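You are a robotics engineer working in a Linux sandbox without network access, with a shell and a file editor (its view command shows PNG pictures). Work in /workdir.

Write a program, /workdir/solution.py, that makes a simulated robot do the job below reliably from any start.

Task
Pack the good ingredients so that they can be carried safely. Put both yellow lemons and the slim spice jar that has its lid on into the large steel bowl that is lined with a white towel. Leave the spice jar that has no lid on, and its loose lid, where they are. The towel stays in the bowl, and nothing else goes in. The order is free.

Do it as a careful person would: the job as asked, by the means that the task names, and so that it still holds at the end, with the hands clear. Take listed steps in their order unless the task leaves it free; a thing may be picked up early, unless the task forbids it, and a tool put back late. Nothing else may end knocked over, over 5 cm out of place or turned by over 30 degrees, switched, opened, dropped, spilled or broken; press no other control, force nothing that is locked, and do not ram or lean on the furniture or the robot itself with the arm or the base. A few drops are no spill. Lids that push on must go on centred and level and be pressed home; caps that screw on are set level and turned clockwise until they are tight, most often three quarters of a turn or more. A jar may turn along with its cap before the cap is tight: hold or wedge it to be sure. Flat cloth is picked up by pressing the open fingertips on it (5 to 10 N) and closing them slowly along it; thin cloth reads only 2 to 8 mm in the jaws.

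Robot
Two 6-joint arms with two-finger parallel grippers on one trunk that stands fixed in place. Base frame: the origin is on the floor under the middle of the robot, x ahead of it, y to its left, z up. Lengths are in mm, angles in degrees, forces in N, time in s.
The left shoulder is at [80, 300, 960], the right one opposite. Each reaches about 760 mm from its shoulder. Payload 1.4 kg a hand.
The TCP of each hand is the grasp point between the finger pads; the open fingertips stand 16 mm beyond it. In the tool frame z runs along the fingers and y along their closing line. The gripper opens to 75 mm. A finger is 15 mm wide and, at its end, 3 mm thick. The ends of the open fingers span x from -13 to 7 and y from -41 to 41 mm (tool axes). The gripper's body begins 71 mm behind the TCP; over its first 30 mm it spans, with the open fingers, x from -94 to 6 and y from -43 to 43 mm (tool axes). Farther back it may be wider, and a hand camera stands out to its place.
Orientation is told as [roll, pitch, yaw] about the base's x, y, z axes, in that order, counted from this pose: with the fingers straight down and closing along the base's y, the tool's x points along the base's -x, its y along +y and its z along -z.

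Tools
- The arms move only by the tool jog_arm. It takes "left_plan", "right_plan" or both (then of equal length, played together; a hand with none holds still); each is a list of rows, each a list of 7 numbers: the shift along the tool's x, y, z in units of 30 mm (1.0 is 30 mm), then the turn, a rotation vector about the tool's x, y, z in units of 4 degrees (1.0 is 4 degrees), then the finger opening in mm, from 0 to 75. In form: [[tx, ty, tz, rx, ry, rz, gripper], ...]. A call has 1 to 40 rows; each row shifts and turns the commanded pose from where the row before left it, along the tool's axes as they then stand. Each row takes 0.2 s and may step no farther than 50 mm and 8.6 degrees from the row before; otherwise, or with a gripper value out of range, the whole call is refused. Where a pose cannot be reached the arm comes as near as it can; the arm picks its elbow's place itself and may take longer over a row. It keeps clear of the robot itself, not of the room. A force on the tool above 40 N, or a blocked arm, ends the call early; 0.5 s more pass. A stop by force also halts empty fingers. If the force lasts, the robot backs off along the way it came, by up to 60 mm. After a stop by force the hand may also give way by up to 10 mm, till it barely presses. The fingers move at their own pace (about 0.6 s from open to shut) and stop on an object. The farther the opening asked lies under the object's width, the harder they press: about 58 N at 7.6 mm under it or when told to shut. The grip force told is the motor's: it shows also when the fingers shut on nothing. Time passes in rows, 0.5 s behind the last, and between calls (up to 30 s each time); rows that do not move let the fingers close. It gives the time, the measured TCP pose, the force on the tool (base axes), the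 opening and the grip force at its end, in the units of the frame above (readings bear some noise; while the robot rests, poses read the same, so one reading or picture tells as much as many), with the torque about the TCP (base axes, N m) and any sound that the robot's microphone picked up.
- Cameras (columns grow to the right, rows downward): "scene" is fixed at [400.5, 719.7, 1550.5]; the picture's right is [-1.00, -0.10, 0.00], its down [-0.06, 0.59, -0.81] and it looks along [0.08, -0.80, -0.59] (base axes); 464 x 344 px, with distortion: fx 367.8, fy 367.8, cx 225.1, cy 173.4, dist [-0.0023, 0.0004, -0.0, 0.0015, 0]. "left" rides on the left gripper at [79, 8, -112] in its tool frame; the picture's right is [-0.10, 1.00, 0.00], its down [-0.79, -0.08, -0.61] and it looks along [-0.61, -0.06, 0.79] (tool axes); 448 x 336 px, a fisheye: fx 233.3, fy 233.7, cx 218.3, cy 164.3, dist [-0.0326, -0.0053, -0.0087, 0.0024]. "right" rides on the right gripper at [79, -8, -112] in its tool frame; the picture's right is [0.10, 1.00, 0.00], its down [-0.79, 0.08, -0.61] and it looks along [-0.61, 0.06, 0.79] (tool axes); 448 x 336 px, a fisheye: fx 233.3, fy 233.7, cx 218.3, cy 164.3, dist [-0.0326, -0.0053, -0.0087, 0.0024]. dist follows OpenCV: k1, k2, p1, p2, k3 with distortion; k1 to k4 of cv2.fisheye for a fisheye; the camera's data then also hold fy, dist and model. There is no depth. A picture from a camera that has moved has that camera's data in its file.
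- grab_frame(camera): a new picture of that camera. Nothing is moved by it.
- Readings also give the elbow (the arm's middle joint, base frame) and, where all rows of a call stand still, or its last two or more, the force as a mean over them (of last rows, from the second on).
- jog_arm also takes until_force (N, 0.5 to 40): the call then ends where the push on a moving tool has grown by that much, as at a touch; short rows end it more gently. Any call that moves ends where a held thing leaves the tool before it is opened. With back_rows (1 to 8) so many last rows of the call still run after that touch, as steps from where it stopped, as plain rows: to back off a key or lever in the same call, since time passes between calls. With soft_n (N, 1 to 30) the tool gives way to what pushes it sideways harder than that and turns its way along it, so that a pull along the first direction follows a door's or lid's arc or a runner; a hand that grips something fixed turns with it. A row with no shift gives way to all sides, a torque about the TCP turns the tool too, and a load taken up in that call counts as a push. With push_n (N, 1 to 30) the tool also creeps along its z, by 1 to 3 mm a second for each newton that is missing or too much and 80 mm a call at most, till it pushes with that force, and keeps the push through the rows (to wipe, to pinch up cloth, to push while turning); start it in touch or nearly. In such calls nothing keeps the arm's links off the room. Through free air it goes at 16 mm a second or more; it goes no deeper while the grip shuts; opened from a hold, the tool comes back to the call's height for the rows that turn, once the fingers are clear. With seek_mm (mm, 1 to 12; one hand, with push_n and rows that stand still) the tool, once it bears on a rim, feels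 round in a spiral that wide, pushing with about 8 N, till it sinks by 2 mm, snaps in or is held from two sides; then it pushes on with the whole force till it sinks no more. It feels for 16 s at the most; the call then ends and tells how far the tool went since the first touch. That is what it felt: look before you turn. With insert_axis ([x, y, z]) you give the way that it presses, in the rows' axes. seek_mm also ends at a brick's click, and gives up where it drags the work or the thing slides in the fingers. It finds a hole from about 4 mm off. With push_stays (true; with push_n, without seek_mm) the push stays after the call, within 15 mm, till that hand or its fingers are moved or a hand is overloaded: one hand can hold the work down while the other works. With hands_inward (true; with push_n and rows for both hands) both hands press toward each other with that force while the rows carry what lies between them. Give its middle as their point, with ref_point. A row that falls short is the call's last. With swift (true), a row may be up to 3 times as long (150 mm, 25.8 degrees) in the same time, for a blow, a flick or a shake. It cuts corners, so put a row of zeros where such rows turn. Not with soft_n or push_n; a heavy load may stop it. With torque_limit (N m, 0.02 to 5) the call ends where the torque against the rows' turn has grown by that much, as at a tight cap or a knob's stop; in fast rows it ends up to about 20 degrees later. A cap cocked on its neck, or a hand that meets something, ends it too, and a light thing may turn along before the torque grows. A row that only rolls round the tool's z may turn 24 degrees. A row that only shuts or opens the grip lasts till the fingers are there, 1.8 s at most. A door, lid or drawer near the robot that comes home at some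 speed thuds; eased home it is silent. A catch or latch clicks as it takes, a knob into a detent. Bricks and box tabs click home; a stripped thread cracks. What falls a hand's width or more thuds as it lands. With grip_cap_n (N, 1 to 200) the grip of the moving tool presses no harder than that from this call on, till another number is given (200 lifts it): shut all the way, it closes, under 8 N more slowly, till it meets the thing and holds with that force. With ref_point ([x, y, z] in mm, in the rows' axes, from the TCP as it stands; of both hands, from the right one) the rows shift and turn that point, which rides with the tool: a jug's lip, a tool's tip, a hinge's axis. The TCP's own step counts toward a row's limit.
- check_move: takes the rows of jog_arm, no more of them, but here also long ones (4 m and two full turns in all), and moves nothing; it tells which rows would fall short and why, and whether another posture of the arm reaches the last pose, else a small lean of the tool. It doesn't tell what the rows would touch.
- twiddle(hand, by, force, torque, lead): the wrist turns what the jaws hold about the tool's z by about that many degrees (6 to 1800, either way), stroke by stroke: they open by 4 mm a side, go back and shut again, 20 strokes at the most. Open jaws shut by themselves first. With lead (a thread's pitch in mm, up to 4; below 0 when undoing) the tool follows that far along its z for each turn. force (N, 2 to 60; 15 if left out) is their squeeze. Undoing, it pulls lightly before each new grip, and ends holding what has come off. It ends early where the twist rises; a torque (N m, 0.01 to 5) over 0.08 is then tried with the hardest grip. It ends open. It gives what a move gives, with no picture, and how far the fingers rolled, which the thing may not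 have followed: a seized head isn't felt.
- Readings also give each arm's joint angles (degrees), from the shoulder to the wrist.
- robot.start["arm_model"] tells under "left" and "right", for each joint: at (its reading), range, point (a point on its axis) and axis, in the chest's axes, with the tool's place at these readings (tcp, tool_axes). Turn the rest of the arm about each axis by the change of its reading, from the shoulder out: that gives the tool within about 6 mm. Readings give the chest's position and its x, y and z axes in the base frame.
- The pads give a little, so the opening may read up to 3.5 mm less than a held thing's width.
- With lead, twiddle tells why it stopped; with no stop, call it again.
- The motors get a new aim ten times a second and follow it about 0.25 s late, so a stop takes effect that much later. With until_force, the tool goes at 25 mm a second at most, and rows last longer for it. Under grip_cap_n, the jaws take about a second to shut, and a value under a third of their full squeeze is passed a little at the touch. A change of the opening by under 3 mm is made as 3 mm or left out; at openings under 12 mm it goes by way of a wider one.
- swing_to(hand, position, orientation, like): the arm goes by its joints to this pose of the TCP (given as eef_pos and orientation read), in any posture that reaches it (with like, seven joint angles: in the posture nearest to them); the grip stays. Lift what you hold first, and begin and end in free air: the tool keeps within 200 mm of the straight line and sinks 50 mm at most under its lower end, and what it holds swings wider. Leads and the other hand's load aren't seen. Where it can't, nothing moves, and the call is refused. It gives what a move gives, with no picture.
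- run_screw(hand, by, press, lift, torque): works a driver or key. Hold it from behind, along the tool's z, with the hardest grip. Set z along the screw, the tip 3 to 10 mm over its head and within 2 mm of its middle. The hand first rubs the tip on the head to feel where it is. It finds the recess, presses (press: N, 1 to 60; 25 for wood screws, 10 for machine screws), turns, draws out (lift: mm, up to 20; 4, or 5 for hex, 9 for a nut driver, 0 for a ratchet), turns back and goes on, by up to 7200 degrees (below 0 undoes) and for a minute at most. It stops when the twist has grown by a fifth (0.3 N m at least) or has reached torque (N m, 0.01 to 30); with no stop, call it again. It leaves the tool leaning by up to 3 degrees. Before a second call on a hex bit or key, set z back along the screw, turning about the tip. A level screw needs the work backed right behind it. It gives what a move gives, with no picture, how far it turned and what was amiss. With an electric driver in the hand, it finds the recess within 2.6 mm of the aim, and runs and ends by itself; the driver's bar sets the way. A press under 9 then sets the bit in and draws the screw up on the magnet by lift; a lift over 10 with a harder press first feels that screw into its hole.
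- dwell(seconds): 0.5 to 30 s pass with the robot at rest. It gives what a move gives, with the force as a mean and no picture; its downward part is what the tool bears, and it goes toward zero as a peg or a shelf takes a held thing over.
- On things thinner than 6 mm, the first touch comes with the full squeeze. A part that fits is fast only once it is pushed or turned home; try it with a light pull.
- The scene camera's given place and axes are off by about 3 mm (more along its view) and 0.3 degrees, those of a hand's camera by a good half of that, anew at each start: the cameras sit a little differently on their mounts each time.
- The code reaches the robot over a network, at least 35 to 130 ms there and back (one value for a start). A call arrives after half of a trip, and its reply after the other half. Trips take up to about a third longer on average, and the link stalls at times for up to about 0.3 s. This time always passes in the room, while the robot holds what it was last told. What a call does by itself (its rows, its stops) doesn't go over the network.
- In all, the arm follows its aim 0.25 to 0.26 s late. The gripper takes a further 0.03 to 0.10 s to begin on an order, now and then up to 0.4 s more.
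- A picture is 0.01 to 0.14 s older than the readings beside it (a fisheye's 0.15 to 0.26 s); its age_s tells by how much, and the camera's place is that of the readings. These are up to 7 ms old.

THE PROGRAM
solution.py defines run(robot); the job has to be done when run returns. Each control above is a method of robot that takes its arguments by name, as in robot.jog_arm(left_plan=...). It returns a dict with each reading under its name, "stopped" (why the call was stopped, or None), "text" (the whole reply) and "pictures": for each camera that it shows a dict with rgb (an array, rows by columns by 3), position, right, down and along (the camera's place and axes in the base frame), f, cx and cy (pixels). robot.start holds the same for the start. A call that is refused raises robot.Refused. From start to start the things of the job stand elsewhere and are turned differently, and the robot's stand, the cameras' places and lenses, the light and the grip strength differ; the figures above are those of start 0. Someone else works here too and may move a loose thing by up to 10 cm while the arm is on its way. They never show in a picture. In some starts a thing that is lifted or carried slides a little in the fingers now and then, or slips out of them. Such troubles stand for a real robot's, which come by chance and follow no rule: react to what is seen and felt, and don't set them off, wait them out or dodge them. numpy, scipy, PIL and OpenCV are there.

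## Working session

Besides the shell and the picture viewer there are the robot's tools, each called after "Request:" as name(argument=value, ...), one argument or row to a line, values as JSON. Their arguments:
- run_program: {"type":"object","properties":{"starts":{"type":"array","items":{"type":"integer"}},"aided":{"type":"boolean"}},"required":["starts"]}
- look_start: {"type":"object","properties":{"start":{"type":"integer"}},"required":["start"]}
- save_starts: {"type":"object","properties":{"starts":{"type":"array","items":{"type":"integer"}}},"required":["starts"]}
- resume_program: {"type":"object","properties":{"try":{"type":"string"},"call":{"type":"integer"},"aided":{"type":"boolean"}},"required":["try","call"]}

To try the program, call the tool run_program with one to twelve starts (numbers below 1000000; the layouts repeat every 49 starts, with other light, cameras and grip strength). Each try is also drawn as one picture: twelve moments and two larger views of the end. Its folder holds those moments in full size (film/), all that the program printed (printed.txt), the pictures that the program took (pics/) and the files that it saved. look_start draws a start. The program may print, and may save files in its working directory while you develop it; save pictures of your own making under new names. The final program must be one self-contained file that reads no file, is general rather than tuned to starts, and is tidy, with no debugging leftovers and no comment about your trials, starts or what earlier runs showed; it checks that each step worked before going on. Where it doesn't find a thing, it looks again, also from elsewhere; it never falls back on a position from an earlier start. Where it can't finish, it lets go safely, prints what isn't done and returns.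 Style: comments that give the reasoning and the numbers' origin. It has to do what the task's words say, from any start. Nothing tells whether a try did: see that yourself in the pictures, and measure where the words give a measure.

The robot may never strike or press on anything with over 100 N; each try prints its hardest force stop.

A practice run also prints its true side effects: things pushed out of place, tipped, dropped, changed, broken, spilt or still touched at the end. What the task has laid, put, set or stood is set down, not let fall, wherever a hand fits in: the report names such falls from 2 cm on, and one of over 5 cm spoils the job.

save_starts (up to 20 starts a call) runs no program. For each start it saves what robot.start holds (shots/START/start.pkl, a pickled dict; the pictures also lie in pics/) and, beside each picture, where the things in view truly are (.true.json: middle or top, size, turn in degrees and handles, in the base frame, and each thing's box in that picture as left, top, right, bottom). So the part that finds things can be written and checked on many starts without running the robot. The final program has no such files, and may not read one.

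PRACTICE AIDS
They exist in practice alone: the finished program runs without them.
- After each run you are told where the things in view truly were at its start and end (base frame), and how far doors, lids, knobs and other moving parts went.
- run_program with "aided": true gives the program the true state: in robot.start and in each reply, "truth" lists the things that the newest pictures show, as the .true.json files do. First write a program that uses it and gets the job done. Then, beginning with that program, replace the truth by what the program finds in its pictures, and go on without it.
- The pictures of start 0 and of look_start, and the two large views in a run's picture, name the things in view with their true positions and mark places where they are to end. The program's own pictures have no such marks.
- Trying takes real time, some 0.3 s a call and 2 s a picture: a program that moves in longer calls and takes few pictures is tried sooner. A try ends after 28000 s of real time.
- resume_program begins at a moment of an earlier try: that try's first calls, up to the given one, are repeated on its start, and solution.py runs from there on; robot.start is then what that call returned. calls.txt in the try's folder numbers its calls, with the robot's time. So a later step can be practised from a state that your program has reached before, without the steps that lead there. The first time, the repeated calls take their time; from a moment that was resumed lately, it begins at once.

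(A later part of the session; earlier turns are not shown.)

```bash
cd /workdir; cat src/p2.py
```

```text
# ---------------------------------------------------------------- seeing

# Colours are log ratios, taken against the counter's wood in the same camera. That cancels
# the light and the camera's cast. Steel, towel and label all come out at GREY.
GREY = np.array([-0.19, -0.37])  # (red / green, green / blue)
RING = level(np.arange(0.0, 360.0, 4.0))
SPOKES = level(np.arange(0.0, 360.0, 7.5))[:, :2]
SPOKE_WEIGHT = 0.2  # neighbouring spokes share their errors, so five count as one


def at_pixels(image, pixels):
    """The image's values at these (column, row) places; NaN outside the picture."""
    return ndimage.map_coordinates(image, [pixels[..., 1], pixels[..., 0]], order=1, cval=np.nan)


class View:
    """A picture with its camera. `wood` is that camera's colour of the counter."""

    def __init__(self, picture, on_hand, wood=None):
        self.lens = picture
        self.position = np.array(picture["position"], float)
        self.axes = np.array([picture["right"], picture["down"], picture["along"]], float)
        # The stated errors of a camera's place, and what they do to a height seen with it.
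        self.angle_sd, self.place_sd, self.height_sd = (3.5, 10, 18) if on_hand else (0.3, 2, 4)
        # The blur and the 12 grey levels keep the grain of dark parts out of the ratios.
        self.log = np.log(cv2.GaussianBlur(picture["rgb"].astype(np.float32), (0, 0), 0.7) + 12)
        # Where the room shows: a fisheye's corners are black.
        row, column = np.indices(self.log.shape[:2])
        off_middle = np.hypot(column - picture["cx"], row - picture["cy"]) / picture["f"]
        self.clear = np.float32(off_middle < 0.95)
        colour = np.dstack([self.log[..., :2] - self.log[..., 1:], self.log[..., 1]])
        self.wood = self.counter_colour(colour) if wood is None else wood
        red, warm, bright = np.moveaxis(colour - self.wood, -1, 0)
        # Each limit lies between the wood's grain and the thing's colour in shadow.
        self.yellow = (warm > 0.3) & (red > -0.25) & (red < 0.1 + 0.08 * warm)
        self.warm = cv2.blur(warm, (5, 5))
        self.green = (red < -0.48) & (warm > -0.3)
        woodness = np.clip(1 - (red * GREY[0] + warm * GREY[1]) / (GREY @ GREY), 0, 1)
        self.white = (woodness < 0.45) & (bright > -0.7)
        self.woodness = np.where(ndimage.binary_dilation(self.yellow, iterations=2), 0, woodness)
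        # Label and herbs are some 0.22 less red than the wood, the jar's lid 0.65 and more.
        self.body_green, self.lid_green = np.clip(-red / 0.22, 0, 1), np.clip(-2 * red - 0.3, 0, 1)

    def hide(self, balls, pose):
        """Marks what a convex part in the tool frame covers: it has edges, but not the rim's."""
        points = carried(balls, *pose)[:, None] + (balls[:, 3:, None] + 2) * SPOKES @ self.axes[:2]
        corners = cv2.convexHull(self.project(points).reshape(-1, 2).astype(np.int32))
        cv2.fillConvexPoly(self.clear, corners, 0)

    def counter_colour(self, colour):
        """Wood is the warm majority of what lies where the counter is."""
        points = grid(np.arange(450.0, 760, 10), np.arange(-450.0, 451, 10), [COUNTER_Z])
        seen = np.stack([self.sample(colour[..., k], points) for k in range(3)], -1)
        seen = seen[np.isfinite(seen).all(1)]
        warmth = seen[:, 0] + seen[:, 1]
        return np.median(seen[warmth > np.percentile(warmth, 80) - 0.25], 0)

    def project(self, points):
        c, k = self.lens, self.lens["dist"]
        x, y, z = np.moveaxis((points - self.position) @ self.axes.T, -1, 0)
        if c["model"] == "fisheye":
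            r = np.hypot(x, y) + 1e-9
            t = np.minimum(np.arctan2(r, z), 1.45)  # beyond the picture the series turns back
            t2 = t * t
            scale = t * (1 + t2 * (k[0] + t2 * (k[1] + t2 * (k[2] + t2 * k[3])))) / r
            a, b = x * scale, y * scale
        else:
            x, y = x / np.maximum(z, 1), y / np.maximum(z, 1)
            r2 = np.minimum(x * x + y * y, 3.0)
            scale = 1 + r2 * (k[0] + r2 * (k[1] + r2 * k[4]))
            a = x * scale + 2 * k[2] * x * y + k[3] * (r2 + 2 * x * x)
            b = y * scale + 2 * k[3] * x * y + k[2] * (r2 + 2 * y * y)
        return np.stack([c["f"] * a + c["cx"], c["fy"] * b + c["cy"]], -1)

    def rays(self, pixels):
        c = self.lens
        matrix = np.array([[c["f"], 0, c["cx"]], [0, c["fy"], c["cy"]], [0, 0, 1]])
        undistort = cv2.fisheye.undistortPoints if c["model"] == "fisheye" else cv2.undistortPoints
        flat = undistort(np.array(pixels, float).reshape(-1, 1, 2), matrix, np.array(c["dist"], float))
        return unit(np.insert(flat[:, 0], 2, 1, axis=1)) @ self.axes

    def sample(self, image, points):
        return at_pixels(image, self.project(points))

    def pixel_size(self, points):
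        return np.linalg.norm(points - self.position, axis=-1) / self.lens["f"]

    def corrected(self, tilt, rise, pivot):
        """The same picture from a camera tilted about the pivot and raised."""
        other = copy.copy(self)
        other.axes = self.axes @ tilt.T
        other.position = pivot + tilt @ (self.position - pivot) + rise * UP
        return other

    def doubt(self, centre):
        distance = np.linalg.norm(centre - self.position)
        return self.place_sd + distance * np.radians(self.angle_sd) + 2 * distance / self.lens["f"]


# The bowl. Its inside is grey, its outside mirrors the wood, and its rim is a bead 5 wide
# that mirrors the room: of any colour, but with an edge on each side.

RimFit = namedtuple("RimFit", "bowl tilt rise view")
BEAD = 2.6
STRIP = np.arange(-70.0, 70.1, 0.5)  # places on a line across the rim


def locate_bowl(view):
    """Roughly, the place where a ring of the rim's size has grey inside and wood outside."""
    places = grid(*[np.arange(*limits, 10) for limits in WORK_AREA.T], [RIM_Z])

    def ring(radius):
        return view.sample(view.woodness, places[:, None] + radius * RING[::3])

    step = np.maximum(ring(RIM_RADIUS + 10) - ring(RIM_RADIUS - 10), 0)
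    return places[np.nan_to_num(step - 0.3 * ring(70)).mean(1).argmax()]


def rim_evidence(view, points, normals):
    """How much each place on lines across the rim looks like the bead's middle: over 1 on the
    rim, about 0 elsewhere, NaN where the line is hidden."""
    pixels = view.project(points[:, None] + STRIP[:, None] * normals[:, None])
    strips = np.dstack([at_pixels(image, pixels)
                        for image in (*np.moveaxis(view.log, -1, 0), view.woodness, view.clear)])
    band = max(1.2, 1.2 * np.median(view.pixel_size(points)))

    def step(place, width):
        inner, outer = (np.roll(strips, -round(2 * (place + s * width)), 1) for s in (-1, 1))
        return outer - inner

    def edge(place):
        return np.minimum(np.linalg.norm(step(place, band)[..., :3], axis=2) / 0.5, 1)

    # Edges at the bead and wood beyond it speak for the rim, further edges beside it for clutter.
    evidence = (edge(BEAD) + 0.4 * edge(-BEAD) + np.maximum(step(BEAD, 2.5 * band)[..., 3], 0)
                - 0.6 * edge(-BEAD - 4 * band) - 0.5 * edge(BEAD + 4 * band))
    clear = ndimage.minimum_filter1d(np.nan_to_num(strips[..., 4]), 17) > 0.9
    return np.where(clear, evidence, np.nan)


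def fit_rim(view, pivot, guess):
    """The bowl, if it is within about 30 of the guess. A level circle of known size and height
    also tells how the camera is tilted about the pivot and how much higher it is than read."""
    sd = np.array([10, 10, view.angle_sd, view.angle_sd, view.place_sd])
    random = np.random.default_rng(0)
    x, spread = np.zeros(5), np.diag((1.3 * sd)**2)

    def state(x):
        tilt = Rotation.from_rotvec([x[2], x[3], 0], degrees=True).as_matrix()
        return guess + [x[0], x[1], 0], tilt, x[4], view.corrected(tilt, x[4], pivot)

    # Scatter tries, keep the best, scatter like those; the evidence is blurred less each time.
    for blurs in ((5, 4, 3), (2.5, 2, 1.5), (1, 1, 0.7, 0.7)):
        origin, (bowl, _, _, seen_from) = x, state(x)
        points = bowl + (RIM_RADIUS - BEAD) * RING
        normals = unit(np.cross(points - seen_from.position, np.cross(UP, RING)))
        evidence = rim_evidence(seen_from, points, normals)
        levers = np.radians(np.cross(normals, points - pivot))
        effect = np.c_[normals[:, :2], levers[:, :2], -normals[:, 2]]  # of x on each line
        for blur in blurs:
            table = ndimage.gaussian_filter1d(np.nan_to_num(evidence, nan=0.45), 2 * blur)
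            tries = random.multivariate_normal(x, spread, 3000)
            columns = np.round(2 * ((tries - origin) @ effect.T - STRIP[0])).clip(0, len(STRIP) - 1)
            picks = np.arange(len(RING)), columns.astype(int)
            strain = ((tries / sd)**2).sum(1)
            best = np.argsort(1.3 * strain / max(1, blur / 2) - table[picks].sum(1))[:60]
            x, spread = tries[best].mean(0), 2 * np.cov(tries[best].T)
    found = evidence[picks][best[0]]
    support = (found > 0.55).sum() / (np.isfinite(found).sum() + 5)
    DBG_FITS[:] = [(np.isfinite(found).mean(), np.nanmean(found))]; DBG_Y[:] = [strain[best[0]], support]  #DBG
    # A true rim shows along most of its visible length, with the camera near its reading.
    return RimFit(*state(x)) if support > 0.6 and strain[best[0]] < 16 else None


def meets_bowl(view, point, bowl):
    """Whether the bowl lies on the sight line to a point, which is then in it or mirrored."""
    line = view.position + np.linspace(0, 1, 80)[:, None] * (point - view.position) - bowl
    inside = np.linalg.norm(line / [WALL_RADIUS, WALL_RADIUS, WALL_DEPTH], axis=1) < 0.9
    return bool((inside & (line[:, 2] < 0)).any())


# Lemons, the loose lid and labels are fitted as ellipsoids of known size. Their outline may
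# be cut by a finger or run into another patch of their colour, so strays count little.

Patch = namedtuple("Patch", "sight half_angle outline")


def patches(view, mask, least):
    """The round parts of a mask, each around the largest disc that fits into it. The outline
    is a sight line for each of SPOKES, NaN where that finds no edge."""
    mask = ndimage.binary_fill_holes(ndimage.binary_closing(mask, iterations=2))
    depth = ndimage.distance_transform_edt(mask)
    peaks = np.argwhere((depth == ndimage.maximum_filter(depth, 5)) & (depth >= least))
    taken = []
    for row, column in sorted(peaks, key=lambda peak: -depth[tuple(peak)]):
        radius = depth[row, column]
        if any(np.hypot(row - r, column - c) < 1.2 * size for r, c, size in taken):
            continue
        taken.append((row, column, radius))
        pixels = [column, row] + np.arange(radius - 1.5, 2 * radius + 2, 0.25)[:, None] * SPOKES[:, None]
        inside = at_pixels(mask.astype(float), pixels)
        edge = np.arange(len(SPOKES)), (~(inside > 0.75)).argmax(1)
        outline = view.rays(pixels[edge])
        outline[~(inside[edge] <= 0.75)] = np.nan
        yield Patch(view.rays([column, row])[0], radius / view.lens["f"], outline)


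def fit_ellipsoid(view, patch, axes, half_length, radius, z, z_sd):
    """Middle and misfit, for each of these axes, of an ellipsoid at a height near z that has
    the patch's outline. The misfit is about 5 for a clean outline, and 1 more for each 4 %
    of it that is astray."""
    seen = np.isfinite(patch.outline[:, 0])
    squeeze = np.eye(3) + (radius / half_length - 1) * axes[:, :, None] * axes[:, None]  # to a ball
    rays = unit(patch.outline[seen] @ squeeze)
    way = np.tile(patch.sight * min(radius, 1.3 * half_length) / patch.half_angle, (len(axes), 1))
    for leniency in np.r_[4, 4, 2, 2, np.ones(6)]:
        middle = way[:, None] @ squeeze
        aside = middle - (rays * middle).sum(2, keepdims=True) * rays
        sd = leniency * np.minimum(0.5 + 0.6 * view.pixel_size(view.position + way), 2.5)[:, None]
        miss = (np.linalg.norm(aside, axis=2) - radius) / sd
        off_height = (view.position[2] + way[:, 2] - z) / z_sd
        slope = unit(aside) @ squeeze / sd[..., None]
        weighted = slope * (SPOKE_WEIGHT / (1 + miss**2))[..., None]
        normal = weighted.transpose(0, 2, 1) @ slope + np.diag([1e-6, 1e-6, 1 / z_sd**2])
        pull = (weighted * miss[..., None]).sum(1) + off_height[:, None] * UP / z_sd
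        way = way - np.linalg.solve(normal, pull[..., None])[..., 0]
    misfit = np.minimum(np.log1p(miss**2), 2.8).sum(1) + 2.8 * (~seen).sum()
    filled = patch.half_angle * np.linalg.norm(way, axis=1) / min(radius, half_length)
    too_small = np.maximum(0.85 - filled, 0) / 0.07  # a speck has a clean outline too
    return view.position + way, SPOKE_WEIGHT * misfit + off_height**2 + too_small**2


def find_yellow(view, ground, ground_sd):
    """Lemons and loose lids, told apart by size and shape, on a ground of about this height."""
    found = []
    for patch in patches(view, view.yellow, 2):
        centres, misfit = fit_ellipsoid(view, patch, level(HEADINGS), LEMON_HALF, LEMON_RADIUS,
                                        ground + LEMON_RADIUS, ground_sd)
        (lid,), (lid_misfit,) = fit_ellipsoid(view, patch, UP[None], LID_HALF + 3, LID_RADIUS + 1,
                                              ground + LID_HALF, ground_sd)
        k = misfit.argmin()
        DBG_Y.append((centres[k], HEADINGS[k], misfit[k], lid, lid_misfit))  #DBG
        # Peel is 0.6 and more warmer than the wood, olive cloth 0.4; glare pales single spots.
        core = view.position + 100 * (patch.sight + 0.5 * patch.half_angle * SPOKES @ view.axes[:2])
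        if misfit[k] < min(lid_misfit, 17) and np.nanmedian(view.sample(view.warm, core)) > 0.5:
            found.append(Thing("lemon", centres[k], level(HEADINGS[k]),
                               view.doubt(centres[k]) + 2 * misfit[k], misfit))
        elif lid_misfit < 12:
            found.append(Thing("loose lid", lid, UP, view.doubt(lid) + 2 * lid_misfit))
    return found


def find_labelled_jars(view):
    """Standing jars, by their white label: about as high as wide, its middle 35 up."""
    found = []
    for patch in patches(view, view.white, 4):
        (label,), (misfit,) = fit_ellipsoid(view, patch, UP[None], JAR_RADIUS, JAR_RADIUS,
                                            COUNTER_Z + 35, view.height_sd)
        if misfit < 9:
            found.append(Thing("open jar", label + (JAR_HALF - 35) * UP, UP, view.doubt(label)))
    return found


def lemon_in_hand(view, lemon):
    """A held lemon as the camera sees it now; it may have slid."""
    for patch in patches(view, view.yellow, 25):
        (centre,), (misfit,) = fit_ellipsoid(view, patch, lemon.axis[None], LEMON_HALF, LEMON_RADIUS,
                                             lemon.centre[2], 30)
        if misfit < 17 and np.linalg.norm(centre - lemon.centre) < 30:
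            return Thing("lemon", centre, lemon.axis)
    return lemon


# The closed jar is known by its green lid. Glare and shadow eat into that lid, so its
# place comes from the outline of the whole jar against the wood.

def green_blobs(view, least):
    """Sight line and solid angle of each green blob of so many pixels, the largest first."""
    labels, count = ndimage.label(view.green)
    blobs = [np.argwhere(labels == label)[:, ::-1] for label in range(1, count + 1)]
    return [(view.rays(pixels.mean(0))[0], len(pixels) / view.lens["f"]**2)
            for pixels in sorted(blobs, key=len, reverse=True)[:6] if len(pixels) >= least]


def outline_table(start, end, radius, free_end):
    """Points on a cylinder's outline: along the axis, sideways, bulge of the free end, bulge
    toward the camera; then the outward normal: sideways, along the axis."""
    arc = level(np.arange(-48.0, 49, 16))[:, :2]
    sides = [(t, s * radius, 0, 0, s, 0) for t in np.arange(start + 4, end, 7.0) for s in (-1, 1)]
    if free_end < 0:
        return np.array(sides + [(start, radius * s, -radius * c, 0, 0.4 * s, -1) for c, s in arc])
    return np.array(sides + [(end, radius * s, radius * c, 0, 0.4 * s, 1) for c, s in arc]
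                    + [(start, radius * s, 0, radius * c, 0, -1) for c, s in arc])


BODY_OUTLINE = outline_table(-JAR_HALF + 1, 18, JAR_RADIUS, -1)
LID_OUTLINE = outline_table(LID_PLACE - LID_HALF, LID_PLACE + LID_HALF, LID_RADIUS, 1)


def outline_step(view, image, table, centres, axes, band):
    """By how much the image is higher just inside each outline point than just outside."""
    sight = unit(centres - view.position)
    side = unit(np.cross(axes, sight))
    upward, near = np.cross(sight, side), np.cross(axes, side)
    bulge = near * np.sign((near * upward).sum(1, keepdims=True))
    points = centres[:, None] + table[:, :4] @ np.stack([axes, side, bulge, near], 1)
    normals = table[:, 4:] @ np.stack([side, upward], 1)
    normals *= np.maximum(band, 1.6 * view.pixel_size(centres))[:, None, None]
    steps = [view.sample(image, points - k * normals) - view.sample(image, points + k * normals)
             for k in (0.5, 1.6)]
    return np.nan_to_num(np.mean(steps, 0))


def fit_jar(view, sight, size, upright):
    """The standing or lying jar that best explains a green blob, and its score (0 to 1)."""
    height = COUNTER_Z + (JAR_HALF if upright else JAR_RADIUS)

    def score(lids, axes, band):
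        centres = lids - LID_PLACE * axes
        slant = np.linalg.norm(axes[:, :2], axis=1) if upright else axes[:, 2]
        return (0.5 * outline_step(view, view.body_green, BODY_OUTLINE, centres, axes, band).mean(1)
                + 0.5 * outline_step(view, view.lid_green, LID_OUTLINE, centres, axes, band).mean(1)
                - 0.02 * ((centres[:, 2] - height) / view.height_sd)**2
                - 0.01 * (np.degrees(slant) / (view.angle_sd + 0.5))**2)

    # The lid lies on the blob's sight line, at a fitting height and at most as large as seen.
    way = 70 * 1.01 ** np.arange(330)
    lids, area = view.position + way[:, None] * sight, size * way**2
    lids = lids[(np.abs(lids[:, 2] - height - upright * LID_PLACE) < 2.5 * view.height_sd)
                & (area > 150) & (area < 2600)]
    if not len(lids):
        return None, 0.0
    lids = lids[::1 + len(lids) // 25]
    axes = UP[None] if upright else level(np.arange(0.0, 360, 12))
    lids, axes = np.repeat(lids, len(axes), 0), np.tile(axes, (len(lids), 1))
    # Refine: scatter round the best few, ever closer, and judge by an ever narrower band.
    noise = np.random.default_rng(0).normal
    scores = score(lids, axes, 8.0)
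    for spread in (6.0, 4.5, 3.0, 2.0, 1.4, 1.0):
        parents = np.resize(np.argsort(-scores)[:8], 240)
        lids, axes = lids[parents], axes[parents]
        lids = lids + spread * (noise(size=(240, 3))
                                + 2 * noise(size=(240, 1)) * unit(lids - view.position))
        wobble = np.radians(0.6 * spread) * noise(size=(240, 3))
        axes = unit(axes + wobble * (1 if upright else [2, 2, 1]))
        scores = score(lids, axes, 1.5 + spread)
    k = scores.argmax()
    centre = lids[k] - LID_PLACE * axes[k]
    axis = UP if upright else unit(axes[k] * [1, 1, 0])
    return Thing("jar", centre, axis, view.doubt(centre) + 60 * (1 - scores[k])), scores[k]


def find_closed_jar(views, bowl):
    """In one picture a standing jar looks much like one that lies pointing away. Only the
    true pose comes out alike from several sides, so the views vote; standing wins a tie."""
    fits = [[fit_jar(view, *blob, upright) for blob in green_blobs(view, 10)
             for upright in (True, False)] for view in views]
    DBG_FITS[:] = sum(fits, [])  #DBG
    fits = [[(jar, score + 0.05 * jar.axis[2]) for jar, score in own
             if score > 0.24 and on_counter(view, jar, bowl)] for view, own in zip(views, fits)]

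    def alike(a, b):
        return across(a.centre, b.centre) < a.doubt + b.doubt and a.axis @ b.axis > 0.85

    def votes(jar):
        return sum(max([score for other, score in own if alike(jar, other)], default=0) for own in fits)

    jars = [jar for own in fits for jar, _ in own]
    if not jars:
        return []
    winner = max(jars, key=votes)
    return [min((jar for jar in jars if alike(jar, winner)), key=lambda jar: jar.doubt)]


def jar_in_hand(view, jar, hand):
    """A held jar as the camera sees it now: it may have slid along its axis, as far as its lid,
    or swung about the pads. Anything can be behind it, so any edge along its body counts."""
    gripped = (hand.tcp - jar.centre) @ jar.axis
    slide, deeper, swing = grid(np.arange(-21.0, JAR_HALF + 12 - gripped, 3), [-6, -3, 0, 3, 6],
                                np.arange(-35, 36, 5)).T
    turns = turn(hand.axes[:, 1], swing)
    centres = (jar.centre - hand.tcp - slide[:, None] * jar.axis
               + deeper[:, None] * np.cross(hand.axes[:, 1], jar.axis))
    centres, axes = hand.tcp + (turns @ centres[..., None])[..., 0], turns @ jar.axis
    steps = [outline_step(view, view.log[..., k], BODY_OUTLINE, centres, axes, 1.5) for k in range(3)]
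    edges = np.minimum(np.linalg.norm(steps, axis=0) / 0.6, 1)
    foot = BODY_OUTLINE[:, 5] != 0
    score = (edges[:, ~foot].mean(1) + 0.4 * edges[:, foot].mean(1)
             + 1.5 * outline_step(view, view.lid_green, LID_OUTLINE, centres, axes, 3).mean(1)
             - 0.002 * np.abs(slide) - 0.005 * np.abs(swing) - 0.01 * np.abs(deeper))
    k = score.argmax()
    DBG_FITS[:] = [(slide[k], deeper[k], swing[k], score[k])]  #DBG
    return Thing("jar", centres[k], axes[k])


def on_counter(view, thing, bowl):
    """Whether a sighting is of something on the counter: not in the bowl, not mirrored in it."""
    telling = thing.centre + (thing.kind == "jar") * LID_PLACE * thing.axis
    return ((thing.centre[:2] > WORK_AREA[0]).all() and (thing.centre[:2] < WORK_AREA[1]).all()
            and view.doubt(telling) < 56  # 650 away, a hand's camera no longer tells things apart
            and across(telling, bowl) > 95 and not meets_bowl(view, telling, bowl))


def find_on_counter(views, bowl):
    """All things on the counter, each by its surest sighting."""
    things = find_closed_jar(views, bowl)
    sightings = [thing for view in views
                 for thing in find_yellow(view, COUNTER_Z, view.height_sd) + find_labelled_jars(view)
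                 if on_counter(view, thing, bowl)]
    for new in sorted(sightings, key=lambda thing: thing.doubt):
        same = [old for old in things if BALLS[old.kind] is BALLS[new.kind]
                and across(old.centre, new.centre) < max(45, old.doubt + new.doubt)]
        if not same:
            things.append(new)
        elif new.kind == "lemon":
            same[0].add_heading(new.heading_misfit)
    return things


def find_in_bowl(view, bowl):
    """Lemons in the bowl and places of a green lid there, both taken from the rim's middle."""
    def sighted_at(ray, z):
        return view.position + ray * (z - view.position[2]) / min(ray[2], -0.05) - bowl

    lemons = []
    for seen in sorted(find_yellow(view, COUNTER_Z + 32, 18), key=lambda thing: thing.doubt):
        # Size tells the height but poorly; on towel and wall a lemon's middle is 55 up or more.
        centre = sighted_at(unit(seen.centre - view.position), max(seen.centre[2], COUNTER_Z + 55))
        # A lemon's mirror image seems to lie in the wall, or in the lemon itself.
        room = np.array([WALL_RADIUS, WALL_RADIUS, WALL_DEPTH]) - 0.6 * LEMON_RADIUS
        if (seen.kind == "lemon" and np.linalg.norm(centre / room) < 1
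                and all(np.linalg.norm(centre - other.centre) > 1.6 * LEMON_RADIUS for other in lemons)):
            lemons.append(Thing("lemon", centre, seen.axis))
    lids = [sighted_at(ray, COUNTER_Z + 46) for ray, _ in green_blobs(view, 20)]
    return lemons, [lid for lid in lids if np.hypot(*lid[:2]) < 115]


DBG_FITS = []; DBG_Y = []  #DBG
```

```bash
cd /workdir; cat src/p3.py
```

```text
# ---------------------------------------------------------------- planning

GRIP_POINT = np.array([-5.0, 0.0, -2.0])  # the middle of the pads, in the tool frame
STAND_OFF = 90.0  # back along the fingers: the camera has the whole thing in view
WITHDRAW = 30.0  # back along the fingers after letting go: the tips are past the thing's middle
# Hand and load travel above this height: the rim, 20 that a loaded hand hangs lower than
# it reads, 15 for the joints' play, and as much again to spare.
CARRY_Z = RIM_Z + 60

Grasp = namedtuple("Grasp", "pose cost")
# Taken from the rim's middle. leeway: how much lower the hand may feel its way.
Release = namedtuple("Release", "tcp axes leeway load")


def orientations(side, point, headings, leans, rolls):
    """Tool axes for all combinations; headings count from the shoulder's bearing to a point."""
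    angles = grid(bearing(side, point) + headings, leans, rolls)
    return tool_axes(*angles.T), angles


def clearance(middles, radii, bowl, things):
    """Least gap from each set of balls to the bowl's outside and to the things."""
    out, over = across(middles, bowl) - RIM_RADIUS, middles[..., 2] - bowl[2]
    gap = np.where((out > 0) & (over > 0), np.hypot(out, over), np.maximum(out, over))
    for thing in things:
        for *middle, radius in thing.balls():
            gap = np.minimum(gap, np.linalg.norm(middles - middle, axis=-1) - radius)
    return (gap - radii).min(-1)


def plan_grasp(side, thing, bowl, others, settled=None):
    """The best way for this arm to take a thing, or None. The hand keeps the axes `settled`
    unless others are clearly better. Costs are about 1 for a trifle and 50 for a real risk."""
    standing = thing.axis[2] > 0.7
    if thing.kind == "lemon":
        # Closing fingers turn a lemon straight; at 50 degrees askew it still fits between them.
        most_skew, best_lean, ground, grips = 50, 20, -LEMON_RADIUS, [(0, 0), (5, 0), (5, 6)]
    elif standing:
        # Taken at this lean, the jar lies level when the hand is rolled over in the bowl.
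        most_skew, best_lean, ground, grips = 3, 55, -JAR_HALF, [(5, 0), (16, 0)]
    else:
        most_skew, best_lean, ground, grips = 15, 20, -JAR_RADIUS, [(6, 0), (6, 4)]
    ground += thing.centre[2]

    axes, _ = orientations(side, thing.centre, np.arange(-90, 91, 6), np.arange(0, 71, 2.5),
                           np.arange(-180, 180, 5))
    cost = np.zeros(len(axes))
    if settled is not None:
        cost = np.r_[0, 4 + 0.02 * angle_between(axes, settled)**2]
        axes = np.concatenate([settled[None], axes])
    skew = np.degrees(np.arcsin(np.abs(axes[:, :, 1] @ thing.axis).clip(0, 1)))
    slope = np.degrees(np.arcsin(np.abs(axes[:, 2, 1]).clip(0, 1)))  # of the closing line
    lean = np.degrees(np.arccos(-axes[:, 2, 2].clip(-1, 1)))
    cost += 0.02 * skew**2 + 0.04 * slope**2 + (0.016 if standing else 0.004) * (lean - best_lean)**2
    keep = (skew < most_skew) & (slope < 28)
    axes, cost = axes[keep], cost[keep]

    hand = hand_balls(OPEN)
    tips, palm = hand[:, 2] > -5, hand[:, 2] < -60
    best = None
    for higher, farther_out in grips:
        tcp = thing.centre + higher * UP - axes @ (GRIP_POINT + [0, 0, farther_out])
        ok = reachable(side, tcp, axes) & reachable(side, tcp - STAND_OFF * axes[:, :, 2], axes)
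        if not ok.any():
            continue
        tcp, ways = tcp[ok], axes[ok]
        middles = carried(hand, tcp, ways)
        # A fingertip may come near the counter and the palm near the thing: both are aimed by eye.
        gaps = [(middles[..., 2] - hand[:, 3] - ground + 12 * tips).min(1),
                clearance(middles[:, palm], hand[palm, 3], bowl, [thing]) + 12]
        gaps += [clearance(middles - back * ways[:, None, :, 2], hand[:, 3], bowl, others)
                 for back in (0, STAND_OFF / 2, STAND_OFF)]
        gap = np.min(gaps, 0)
        joints, stretch = joints_for(side, tcp, ways)
        total = (cost[ok] + 0.06 * np.maximum(25 - gap, 0)**2 + 3 * np.maximum(8 - gap, 0)
                 + 0.02 * np.maximum(stretch - STRETCH + 20, 0)**2
                 + 0.06 * np.maximum(np.abs(joints[:, 3]) - 76, 0)**2 + 0.0005 * joints[:, 5]**2
                 + higher - grips[0][0] + farther_out)
        k = total.argmin()
        if best is None or total[k] < best.cost:
            best = Grasp(Pose(tcp[k], ways[k]), total[k])
            DBG_PLAN[:] = [round(float(v)) for v in (gap[k], skew[keep][ok][k], slope[keep][ok][k], lean[keep][ok][k], stretch[k], joints[k, 5], higher, farther_out, total[k])]  #DBG
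    return best


def rest_height(points, radii, packed):
    """How low the middles of balls can sink from above at these places. All is taken from the
    rim's middle, and all that lies outside the bowl counts as high as the rim."""
    out = np.hypot(points[..., 0], points[..., 1])
    on_wall = -(WALL_DEPTH - radii) * np.sqrt(np.maximum(1 - (out / (WALL_RADIUS - radii))**2, 0))
    on_rim = np.sqrt(np.maximum(radii**2 - np.maximum(WALL_RADIUS - out, 0)**2, 0))
    height = np.maximum(on_wall + on_rim, BOWL_FLOOR - BOWL_HEIGHT + radii)
    for x, y, z, radius in packed:
        room = (radii + radius)**2 - (points[..., 0] - x)**2 - (points[..., 1] - y)**2
        height = np.where(room > 0, np.maximum(height, z + np.sqrt(np.abs(room))), height)
    return height


def as_read(fit, tcp, axes):
    """The pose that the arm reads when its hand truly is at this place from the rim's middle."""
    return Pose(fit.bowl + tcp - fit.rise * UP, fit.tilt.T @ axes)


def plan_release(side, load, opening, fit, packed, blocked):
    """Where the hand can bring its load lowest in the bowl, or None. `blocked` are places
    of the load's middle below which it did not get."""
    bowl = fit.bowl
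    # Only with the hand rolled sideways does its camera pass over the rim and see into the bowl.
    axes, angles = orientations(side, bowl, np.arange(-40, 41, 10), np.arange(15, 64, 3),
                                np.r_[-140:-59:10, 60:141:10])
    spots = np.vstack([radius * level(np.arange(0, 360, 360 / count))
                       for radius, count in ((0, 1), (18, 6), (36, 12), (50, 16), (64, 16))])
    way, spot = grid(np.arange(len(axes)), np.arange(len(spots))).T
    tcp = (spots[spot] - axes[way] @ load.centre) * [1, 1, 0]
    keep = reachable(side, *as_read(fit, tcp - 70 * UP, axes[way]))
    way, spot, tcp = way[keep], spot[keep], tcp[keep]
    filled = np.vstack([np.zeros((0, 4))] + [thing.balls() for thing in packed])

    def stop(balls, margin):
        """The TCP's height when the first of these balls comes within `margin` of something.
        Packed things give way, so the margin is meant for the bowl alone."""
        offsets = carried(balls, np.zeros(3), axes).astype(np.float32)[way]
        points = offsets[..., :2] + tcp[:, None, :2].astype(np.float32)
        near = filled - [0, 0, 0, 0.7 * margin]
        return (rest_height(points, np.float32(balls[:, 3] + margin), near) - offsets[..., 2]).max(1)

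    hand = hand_balls(opening)
    hand = hand[hand[:, 2] > -160]
    withdrawn = hand[hand[:, 2] < -45] - [0, 0, WITHDRAW, 0]
    load_stop, below_tcp = stop(load.balls(), TOWEL), -(axes @ load.centre)[way, 2]
    for place in blocked:
        near = across(spots[spot], place) < 28
        load_stop[near] = np.maximum(load_stop, place[2] + below_tcp)[near]
    hand_stop, wary_stop = (stop(np.vstack([hand, withdrawn]), margin) for margin in (7, 17))
    tcp[:, 2] = np.maximum(load_stop, hand_stop)
    drop = np.maximum(hand_stop - load_stop, 0) + 0.5 * np.maximum(wary_stop - tcp[:, 2], 0)
    cost = tcp[:, 2] - below_tcp + 1.2 * drop + 0.002 * (angles[way, 0] - bearing(side, bowl))**2
    if load.kind == "jar":
        cost += 30 * (axes @ load.axis)[way, 2]**2  # laid level, it has nowhere to topple
    cost[~reachable(side, *as_read(fit, tcp, axes[way]), spare=4)] = np.inf
    if not np.isfinite(cost).any():
        return None
    k = cost.argmin()
    DBG_PLAN[:] = [round(float(v)) for v in (*spots[spot[k], :2], *angles[way[k]], RIM_Z + tcp[k, 2], RIM_Z + load_stop[k], RIM_Z + hand_stop[k], RIM_Z + wary_stop[k], cost[k])]  #DBG
    return Release(tcp[k], axes[way[k]], min(tcp[k, 2] - hand_stop[k] + 4, 22),
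                   load.moved(tcp[k], axes[way[k]]))


def plan_lookout(side, bowl, roll_sign):
    """A pose from which the hand's camera looks steeply into the bowl, past the fingertips."""
    camera = np.array([79.0, 0.0, -112.0])
    sight = np.array([-0.28, 0.0, 0.96])  # the middle of the picture's part above the fingers
    axes, _ = orientations(side, bowl, np.arange(-30, 31, 10), np.arange(15, 66, 2.5),
                           roll_sign * np.arange(40, 131, 10))
    tcp = bowl - 70 * UP - axes @ (camera + 330 * sight)
    ok = reachable(side, tcp, axes, spare=10) & (lowest(hand_balls(OPEN), tcp, axes) > CARRY_Z)
    k = np.where(ok, (axes @ sight)[:, 2], np.inf).argmin()
    return Pose(tcp[k], axes[k]) if ok[k] else None


def above(side, pose, balls, height):
    """The pose moved straight up until these balls clear a height. Where the arm can't do
    that, the hand leans or draws in as little as it takes."""
    lean, draw = grid(np.arange(-20.0, 41, 1), [0, 15, 30, 60]).T
    axes = turn(pitch_axis(side, pose), lean) @ pose.axes
    tcp = pose.tcp - draw[:, None] * level(bearing(side, pose.tcp))
    tcp += np.maximum(height - lowest(balls, tcp, axes), 0)[:, None] * UP
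    k = (np.abs(lean) + 0.6 * draw + 1000 * ~reachable(side, tcp, axes, spare=5)).argmin()
    return Pose(tcp[k], axes[k])


def swung(side, pose, way):
    """The pose after the shoulder alone has raised it by this much."""
    joints = joints_for(side, *pose)[0]
    joints[1] -= np.degrees(way / (across(pose.tcp, shoulder(side)) - SHOULDER_OUT))
    return chain(side, joints)


DBG_PLAN = []  #DBG
```

```bash
cd /workdir; sed -n 1,330p src/p4.py
```

```text
# ---------------------------------------------------------------- moving

# What the opening reads on each thing, from its narrowest to its widest; the pads give 3.5.
HELD_WIDTH = {"lemon": (44, 72), "jar": (33, 50)}


class Setback(Exception):
    """A step did not work; the job goes on with a fresh look."""


class Arm:
    """One arm. `load` is what it holds, as a Thing in the tool frame."""

    def __init__(self, robot, side):
        self.robot, self.side = robot, side
        self.grip, self.load = OPEN, None
        self.source = None  # the pose in which the load was taken
        self.read(robot.start)

    def read(self, reply):
        turned = Rotation.from_euler("xyz", reply[self.side + "_orientation"], degrees=True)
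        self.pose = Pose(np.array(reply[self.side + "_eef_pos"]), turned.as_matrix() @ FINGERS_DOWN)
        self.opening = reply[self.side + "_opening"]

    def take(self, thing):
        tcp, axes = self.pose
        self.load = thing.moved(-axes.T @ tcp, axes.T)
        self.load.centre[1] = 0  # the fingers have centred it

    def holds(self):
        least, most = HELD_WIDTH[self.load.kind]
        return least < self.opening < most

    def balls(self):
        hand = hand_balls(OPEN)
        return hand if self.load is None else np.vstack([hand, self.load.balls()])

    def play(self, rows, **options):
        for first in range(0, len(rows), 40):
            plan = [[*map(float, row), float(self.grip)] for row in rows[first:first + 40]]
            reply = self.robot.jog_arm(**{self.side + "_plan": plan}, **options)
            self.read(reply)
            if reply["stopped"]:
                raise Setback(f"the {self.side} arm was stopped: {reply['stopped']}")

    def move(self, poses, step=30.0):
        """Goes through the poses with all joints moving evenly, `step` mm a row at most."""
        rows, last = [], self.pose
        for pose in poses:
            start, end = (joints_for(self.side, *p)[0] for p in (last, pose))
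            count = 1 + int(max(np.linalg.norm(pose.tcp - last.tcp) / step,
                                np.abs(end - start).max() / 6))
            for share in np.arange(1, count + 1) / count:
                goal = chain(self.side, start + share * (end - start))
                shift = last.axes.T @ (goal.tcp - last.tcp)
                twist = Rotation.from_matrix(last.axes.T @ goal.axes).as_rotvec(degrees=True)
                parts = 1 + int(max(np.linalg.norm(shift) / 45, np.linalg.norm(twist) / 8))
                for k in range(parts):
                    done = Rotation.from_rotvec(twist * k / parts, degrees=True).as_matrix()
                    rows.append([*(done.T @ shift / parts / 30), *(twist / parts / 4)])
                last = goal
        self.play(rows)

    def reach(self, poses, tolerance, step=30.0):
        """Like move, then makes up for what the joints' friction has swallowed."""
        self.move(poses, step)
        for _ in range(4):
            if (np.linalg.norm(poses[-1].tcp - self.pose.tcp) < tolerance
                    and angle_between(poses[-1].axes, self.pose.axes) < 1 + tolerance / 3):
                break
            self.move(poses[-1:], min(step, 10))
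        note("reach", self.side, _, poses[-1].tcp, self.pose.tcp - poses[-1].tcp, angle_between(poses[-1].axes, self.pose.axes))  #DBG

    def fingers(self, opening, **options):
        self.grip = opening
        self.play([[0] * 6] * 2, **options)

    def way_up(self, pose):
        """Poses from this one up to carrying height."""
        heights = np.linspace(lowest(self.balls(), *pose), CARRY_Z, 5)[1:]
        return [above(self.side, pose, self.balls(), height) for height in heights]

    def rise(self):
        if lowest(self.balls(), *self.pose) < CARRY_Z - 12:
            self.reach(self.way_up(self.pose), 12, step=20)
        if lowest(self.balls(), *self.pose) < CARRY_Z - 25:
            raise Setback(f"the {self.side} hand did not come up")

    def travel(self, pose, tolerance):
        """Up, across above everything on the counter, and down to the pose."""
        self.rise()
        down = self.way_up(pose)[::-1]
        start, end = (joints_for(self.side, *p)[0] for p in (self.pose, down[0]))
        count = 1 + int(np.abs(end - start).max() / 20)
        over = [above(self.side, chain(self.side, start + k / count * (end - start)),
                      self.balls(), CARRY_Z) for k in range(1, count)]
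        if lowest(self.balls(), *pose) > CARRY_Z - 12:
            self.reach(over + [pose], tolerance)
        else:
            self.reach(over + down[:1], 15)
            self.reach(down[1:] + [pose], tolerance, step=20)

    def lower(self, expected, lowest_z):
        """Sinks until something bears the hand or the TCP is down at lowest_z. The force reading
        is too rough for a light bowl, but the soft arm falls behind its command at a touch, by
        2 mm for each newton. With one joint moving, the free lag wavers by up to 6 mm; so above
        the expected height it takes twice that, which also nudges a lemon out of the way."""
        self.move([swung(self.side, self.pose, -40)], step=15)  # takes up the shoulder's play
        lag = [0.0]
        while self.pose.tcp[2] > lowest_z + 2:
            goal = swung(self.side, self.pose, -7)
            self.move([goal])
            lag.append(lag[-1] + self.pose.tcp[2] - goal.tcp[2])
            if lag[-1] - np.median(lag[-11:]) > (12 if self.pose.tcp[2] > expected + 6 else 6.5):
                break
        note("lower", self.side, self.pose.tcp, expected, lowest_z, np.array(lag))  #DBG


# ---------------------------------------------------------------- the job

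GRIP_FORCE = {"lemon": 35.0, "jar": 50.0}  # many times their weight, and leaves no mark
CLEAR_SLIDE = {"lemon": 10, "jar": 20}  # less than this may be the camera's error
# Stand-offs at which the camera aims anew. Nearer than 50 the hand shades the jar's lid.
LOOKS = {"lemon": (STAND_OFF, 50, 22), "jar": (STAND_OFF, 50)}
# Where a hand looks over the counter from: x, y outward, z, heading outward, lean. The first
# is also where it waits, out of the other's way; the rest see behind fingers and bowl.
VIEWPOINTS = [(330, 320, 1125, -5, 30), (450, 250, 1150, -10, 36), (400, 400, 1130, 25, 30),
              (330, 260, 1085, -15, 21)]
ROUNDS = 14  # three things, with room for second tries and for searching


def viewpoint(side, number):
    x, y, z, heading, lean = VIEWPOINTS[number]
    return Pose(np.array([x, SIGN[side] * y, z], float), tool_axes(SIGN[side] * heading, lean, 0))


class Job:
    def __init__(self, robot):
        self.robot = robot
        self.arms = {side: Arm(robot, side) for side in SIGN}
        self.wood = {}  # each camera's colour of the counter, from its first wide view
        self.bowl = None
        self.things = []  # on the counter
        self.packed = []  # let go of or seen in the bowl, taken from the rim's middle
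        # How many of each kind were seen in the bowl: at the last look, and at any look.
        self.seen, self.confirmed = Counter(), Counter()
        self.failures = []  # places where a pick went wrong
        self.searches = 0  # viewpoints tried since something was last found

    def look(self, camera):
        # A fisheye's picture is a quarter second old, and the arm has only just come to rest.
        time.sleep(0.2)
        picture = self.robot.grab_frame(camera=camera)["pictures"][camera]
        view = View(picture, camera != "scene", self.wood.get(camera))
        self.wood[camera] = view.wood
        for side, arm in self.arms.items():
            if camera in (side, "scene"):
                hand = hand_balls(arm.opening)
                view.hide(hand[hand[:, 2] > -95] if camera == side else hand, arm.pose)
                if arm.load is not None:
                    view.hide(arm.load.balls(), arm.pose)
        return view

    def find_bowl(self, views):
        """Notes where the bowl stands. The fixed camera is the truest, so it comes first."""
        for view in views:
            fit = fit_rim(view, view.position, locate_bowl(view))
            note("bowl", fit and fit.bowl, DBG_Y[:2])  #DBG
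            if fit:
                self.bowl = fit.bowl
                return
        if self.bowl is None:
            raise Setback("the bowl is not in sight")

    def go_home(self):
        for side, arm in self.arms.items():
            if np.linalg.norm(arm.pose.tcp - viewpoint(side, 0).tcp) > 20:
                arm.rise()
                arm.grip = OPEN
                arm.travel(viewpoint(side, 0), 15)

    def survey(self, number):
        """Finds the bowl and what is on the counter, with the hands at this viewpoint."""
        views = [self.look("scene")]
        for side, arm in self.arms.items():
            if number:
                arm.travel(viewpoint(side, number), 15)
            views.append(self.look(side))
        self.go_home()
        self.find_bowl(views)
        self.things = find_on_counter(views, self.bowl)
        note("survey", number, *[(t.kind, t.centre, t.axis, round(t.doubt)) for t in self.things])  #DBG

    def choose(self):
        """The arm, thing and grasp to go on with, or None."""
        options = []
        for thing in self.things:
            failed = sum(across(thing.centre, place) < 40 for place in self.failures)
            # Even if the bowl seems to hold all of its kind, it is worth one close look.
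            if thing.kind not in WANTED or (failed and self.seen[thing.kind] == WANTED[thing.kind]):
                continue
            others = [other for other in self.things if other is not thing]
            # More than 60 over the middle, an arm would run into the hand that waits there.
            grasps = [(plan_grasp(side, thing, self.bowl, others), arm)
                      for side, arm in self.arms.items() if SIGN[side] * thing.centre[1] > -60]
            grasps = [(grasp, arm) for grasp, arm in grasps if grasp]
            if not grasps:
                continue
            grasp, arm = min(grasps, key=lambda pair: pair[0].cost)
            # The jar goes first: it is in the way where it stands, and it packs best underneath.
            # Then comes the arm that is farther from the bowl, since it has fewer places to choose.
            rank = (max(grasp.cost, 30) + 80 * failed - 60 * (thing.kind == "jar")
                    - 0.5 * across(self.bowl, shoulder(arm.side)))
            options.append((rank, arm, thing, grasp))
        return min(options, key=lambda option: option[0])[1:] if options else None

    def sight(self, arm, thing):
        """The thing as this hand's camera sees it now, and all else on the counter."""
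        seen = find_on_counter([self.look(arm.side)], self.bowl)
        note("sight", arm.side, *[(t.kind, t.centre, t.axis, round(t.doubt)) for t in seen])  #DBG
        same = [t for t in seen if t.kind == thing.kind and across(t.centre, thing.centre) < 160]
        if not same:
            raise Setback(f"the {thing.kind} is no longer where it was seen")
        now = min(same, key=lambda t: across(t.centre, thing.centre))
        others = [t for t in self.things if t is not thing]
        return now, others + [t for t in seen if t is not now
                              and all(across(t.centre, old.centre) > 45 for old in others)]

    def approach(self, arm, thing, grasp):
        """Brings the open fingers round the thing; returns it as last seen."""
        def backed(distance):
            return Pose(grasp.pose.tcp - distance * grasp.pose.axes[:, 2], grasp.pose.axes)

        stand_offs = LOOKS[thing.kind] + (0,)
        arm.travel(backed(STAND_OFF), 6)
        stage, last, corrections = 0, thing, 0
        for _ in range(14):
            now, others = self.sight(arm, thing if stage == 0 else last)
            others = [t for t in others if t is not thing]
            # Up to 35 mm are the hand's own error; more means that the thing has been moved.
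            moved = (np.linalg.norm(now.centre - last.centre) > (35 if last is thing else 22)
                     or (now.kind == "jar" and now.axis @ last.axis < 0.85))
            if now.kind == "lemon" and not moved:
                now.add_heading(0.6 * last.heading_misfit)
            last, settled = now, grasp.pose.axes
            grasp = plan_grasp(arm.side, now, self.bowl, others, None if moved else settled)
            note("grasp", stage, moved, DBG_PLAN, now.axis)  #DBG
            if grasp is None:
                raise Setback(f"the {thing.kind} is out of the {arm.side} arm's reach")
            if moved or angle_between(grasp.pose.axes, settled) > (35 if stage == 0 else 12):
                arm.travel(backed(STAND_OFF), 6)
                stage = 0
                continue
            # The open fingers have 9 mm to spare on each side of a lemon.
            aside = abs((arm.pose.tcp - grasp.pose.tcp) @ grasp.pose.axes[:, 1])
            if aside > (18 if stage == 0 else 5) and corrections < 3:
                corrections += 1
            else:
                stage += 1
            arm.reach([backed(stand_offs[stage])], 3, step=10)
            if stand_offs[stage] == 0:
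                return now
        raise Setback(f"the hand did not get round the {thing.kind}")

    def pick(self, arm, thing, grasp):
        self.failures.append(thing.centre)
        thing = self.approach(arm, thing, grasp)
        arm.fingers(0, grip_cap_n=GRIP_FORCE[thing.kind])
        note("closed", arm.opening)  #DBG
        arm.take(thing)
        arm.source = arm.pose
        if not arm.holds():
            raise Setback(f"the {arm.side} hand has missed the {thing.kind}")
        arm.rise()
        if self.has_slid(arm, self.look(arm.side)):
            arm.rise()
        self.failures.pop()

    def has_slid(self, arm, view):
        """Checks the load by the opening and by eye, and notes its new place if it has slid."""
        if not arm.holds():
            raise Setback(f"the {arm.load.kind} has left the {arm.side} hand")
        held = arm.load.moved(*arm.pose)
        seen = jar_in_hand(view, held, arm.pose) if held.kind == "jar" else lemon_in_hand(view, held)
        note("in hand", arm.opening, arm.pose.axes.T @ (seen.centre - held.centre), DBG_FITS[:1] if held.kind == "jar" else "")  #DBG
        if np.linalg.norm(seen.centre - held.centre) < CLEAR_SLIDE[held.kind]:
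            return False
        arm.take(seen)
        return True

    def aim(self, arm, release, fit):
        """Hovers over the release pose as this hand's camera sees the bowl, until two looks agree.
        Returns the last fit of the rim (None if it didn't show) and whether they did."""
        goal = as_read(fit, release.tcp, release.axes)
        for attempt in range(4):
            hover = goal
            while lowest(arm.balls(), *hover) < CARRY_Z:
                hover = swung(arm.side, hover, 5)
            arm.travel(hover, 4)
            view = self.look(arm.side)
            if self.has_slid(arm, view):
                return fit, False
            fit = fit_rim(view, arm.pose.tcp, fit.bowl)
            note("aim", fit and (fit.bowl, Rotation.from_matrix(fit.tilt).as_rotvec(degrees=True), fit.rise), DBG_Y[:2])  #DBG
            if fit is None:
                break
            before, goal = goal, as_read(fit, release.tcp, release.axes)
            if not reachable(arm.side, *goal, spare=-4):
                break
            if attempt and across(goal.tcp, before.tcp) < 4 + attempt:
                return fit, True
        return fit, False

    def place(self, arm):
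        """Sets the load down in the bowl and draws the hand out; tells whether it did."""
        blocked, fit = [], None
        opening = min(OPEN, arm.opening + 18)
        for attempt in range(7):
            # Until the camera has told better: a loaded hand hangs about 10 lower than it reads.
            fit = fit or RimFit(self.bowl, np.eye(3), -10.0, None)
            release = plan_release(arm.side, arm.load, opening, fit, self.packed, blocked)
            note("release", DBG_PLAN)  #DBG
            if release is None:
                return False
            fit, steady = self.aim(arm, release, fit)
            if fit is None:
                # Either the bowl has been moved, or too little of it shows from there.
                before = self.bowl
                arm.travel(viewpoint(arm.side, 0), 15)
                self.find_bowl([self.look("scene"), self.look(arm.side)])
```

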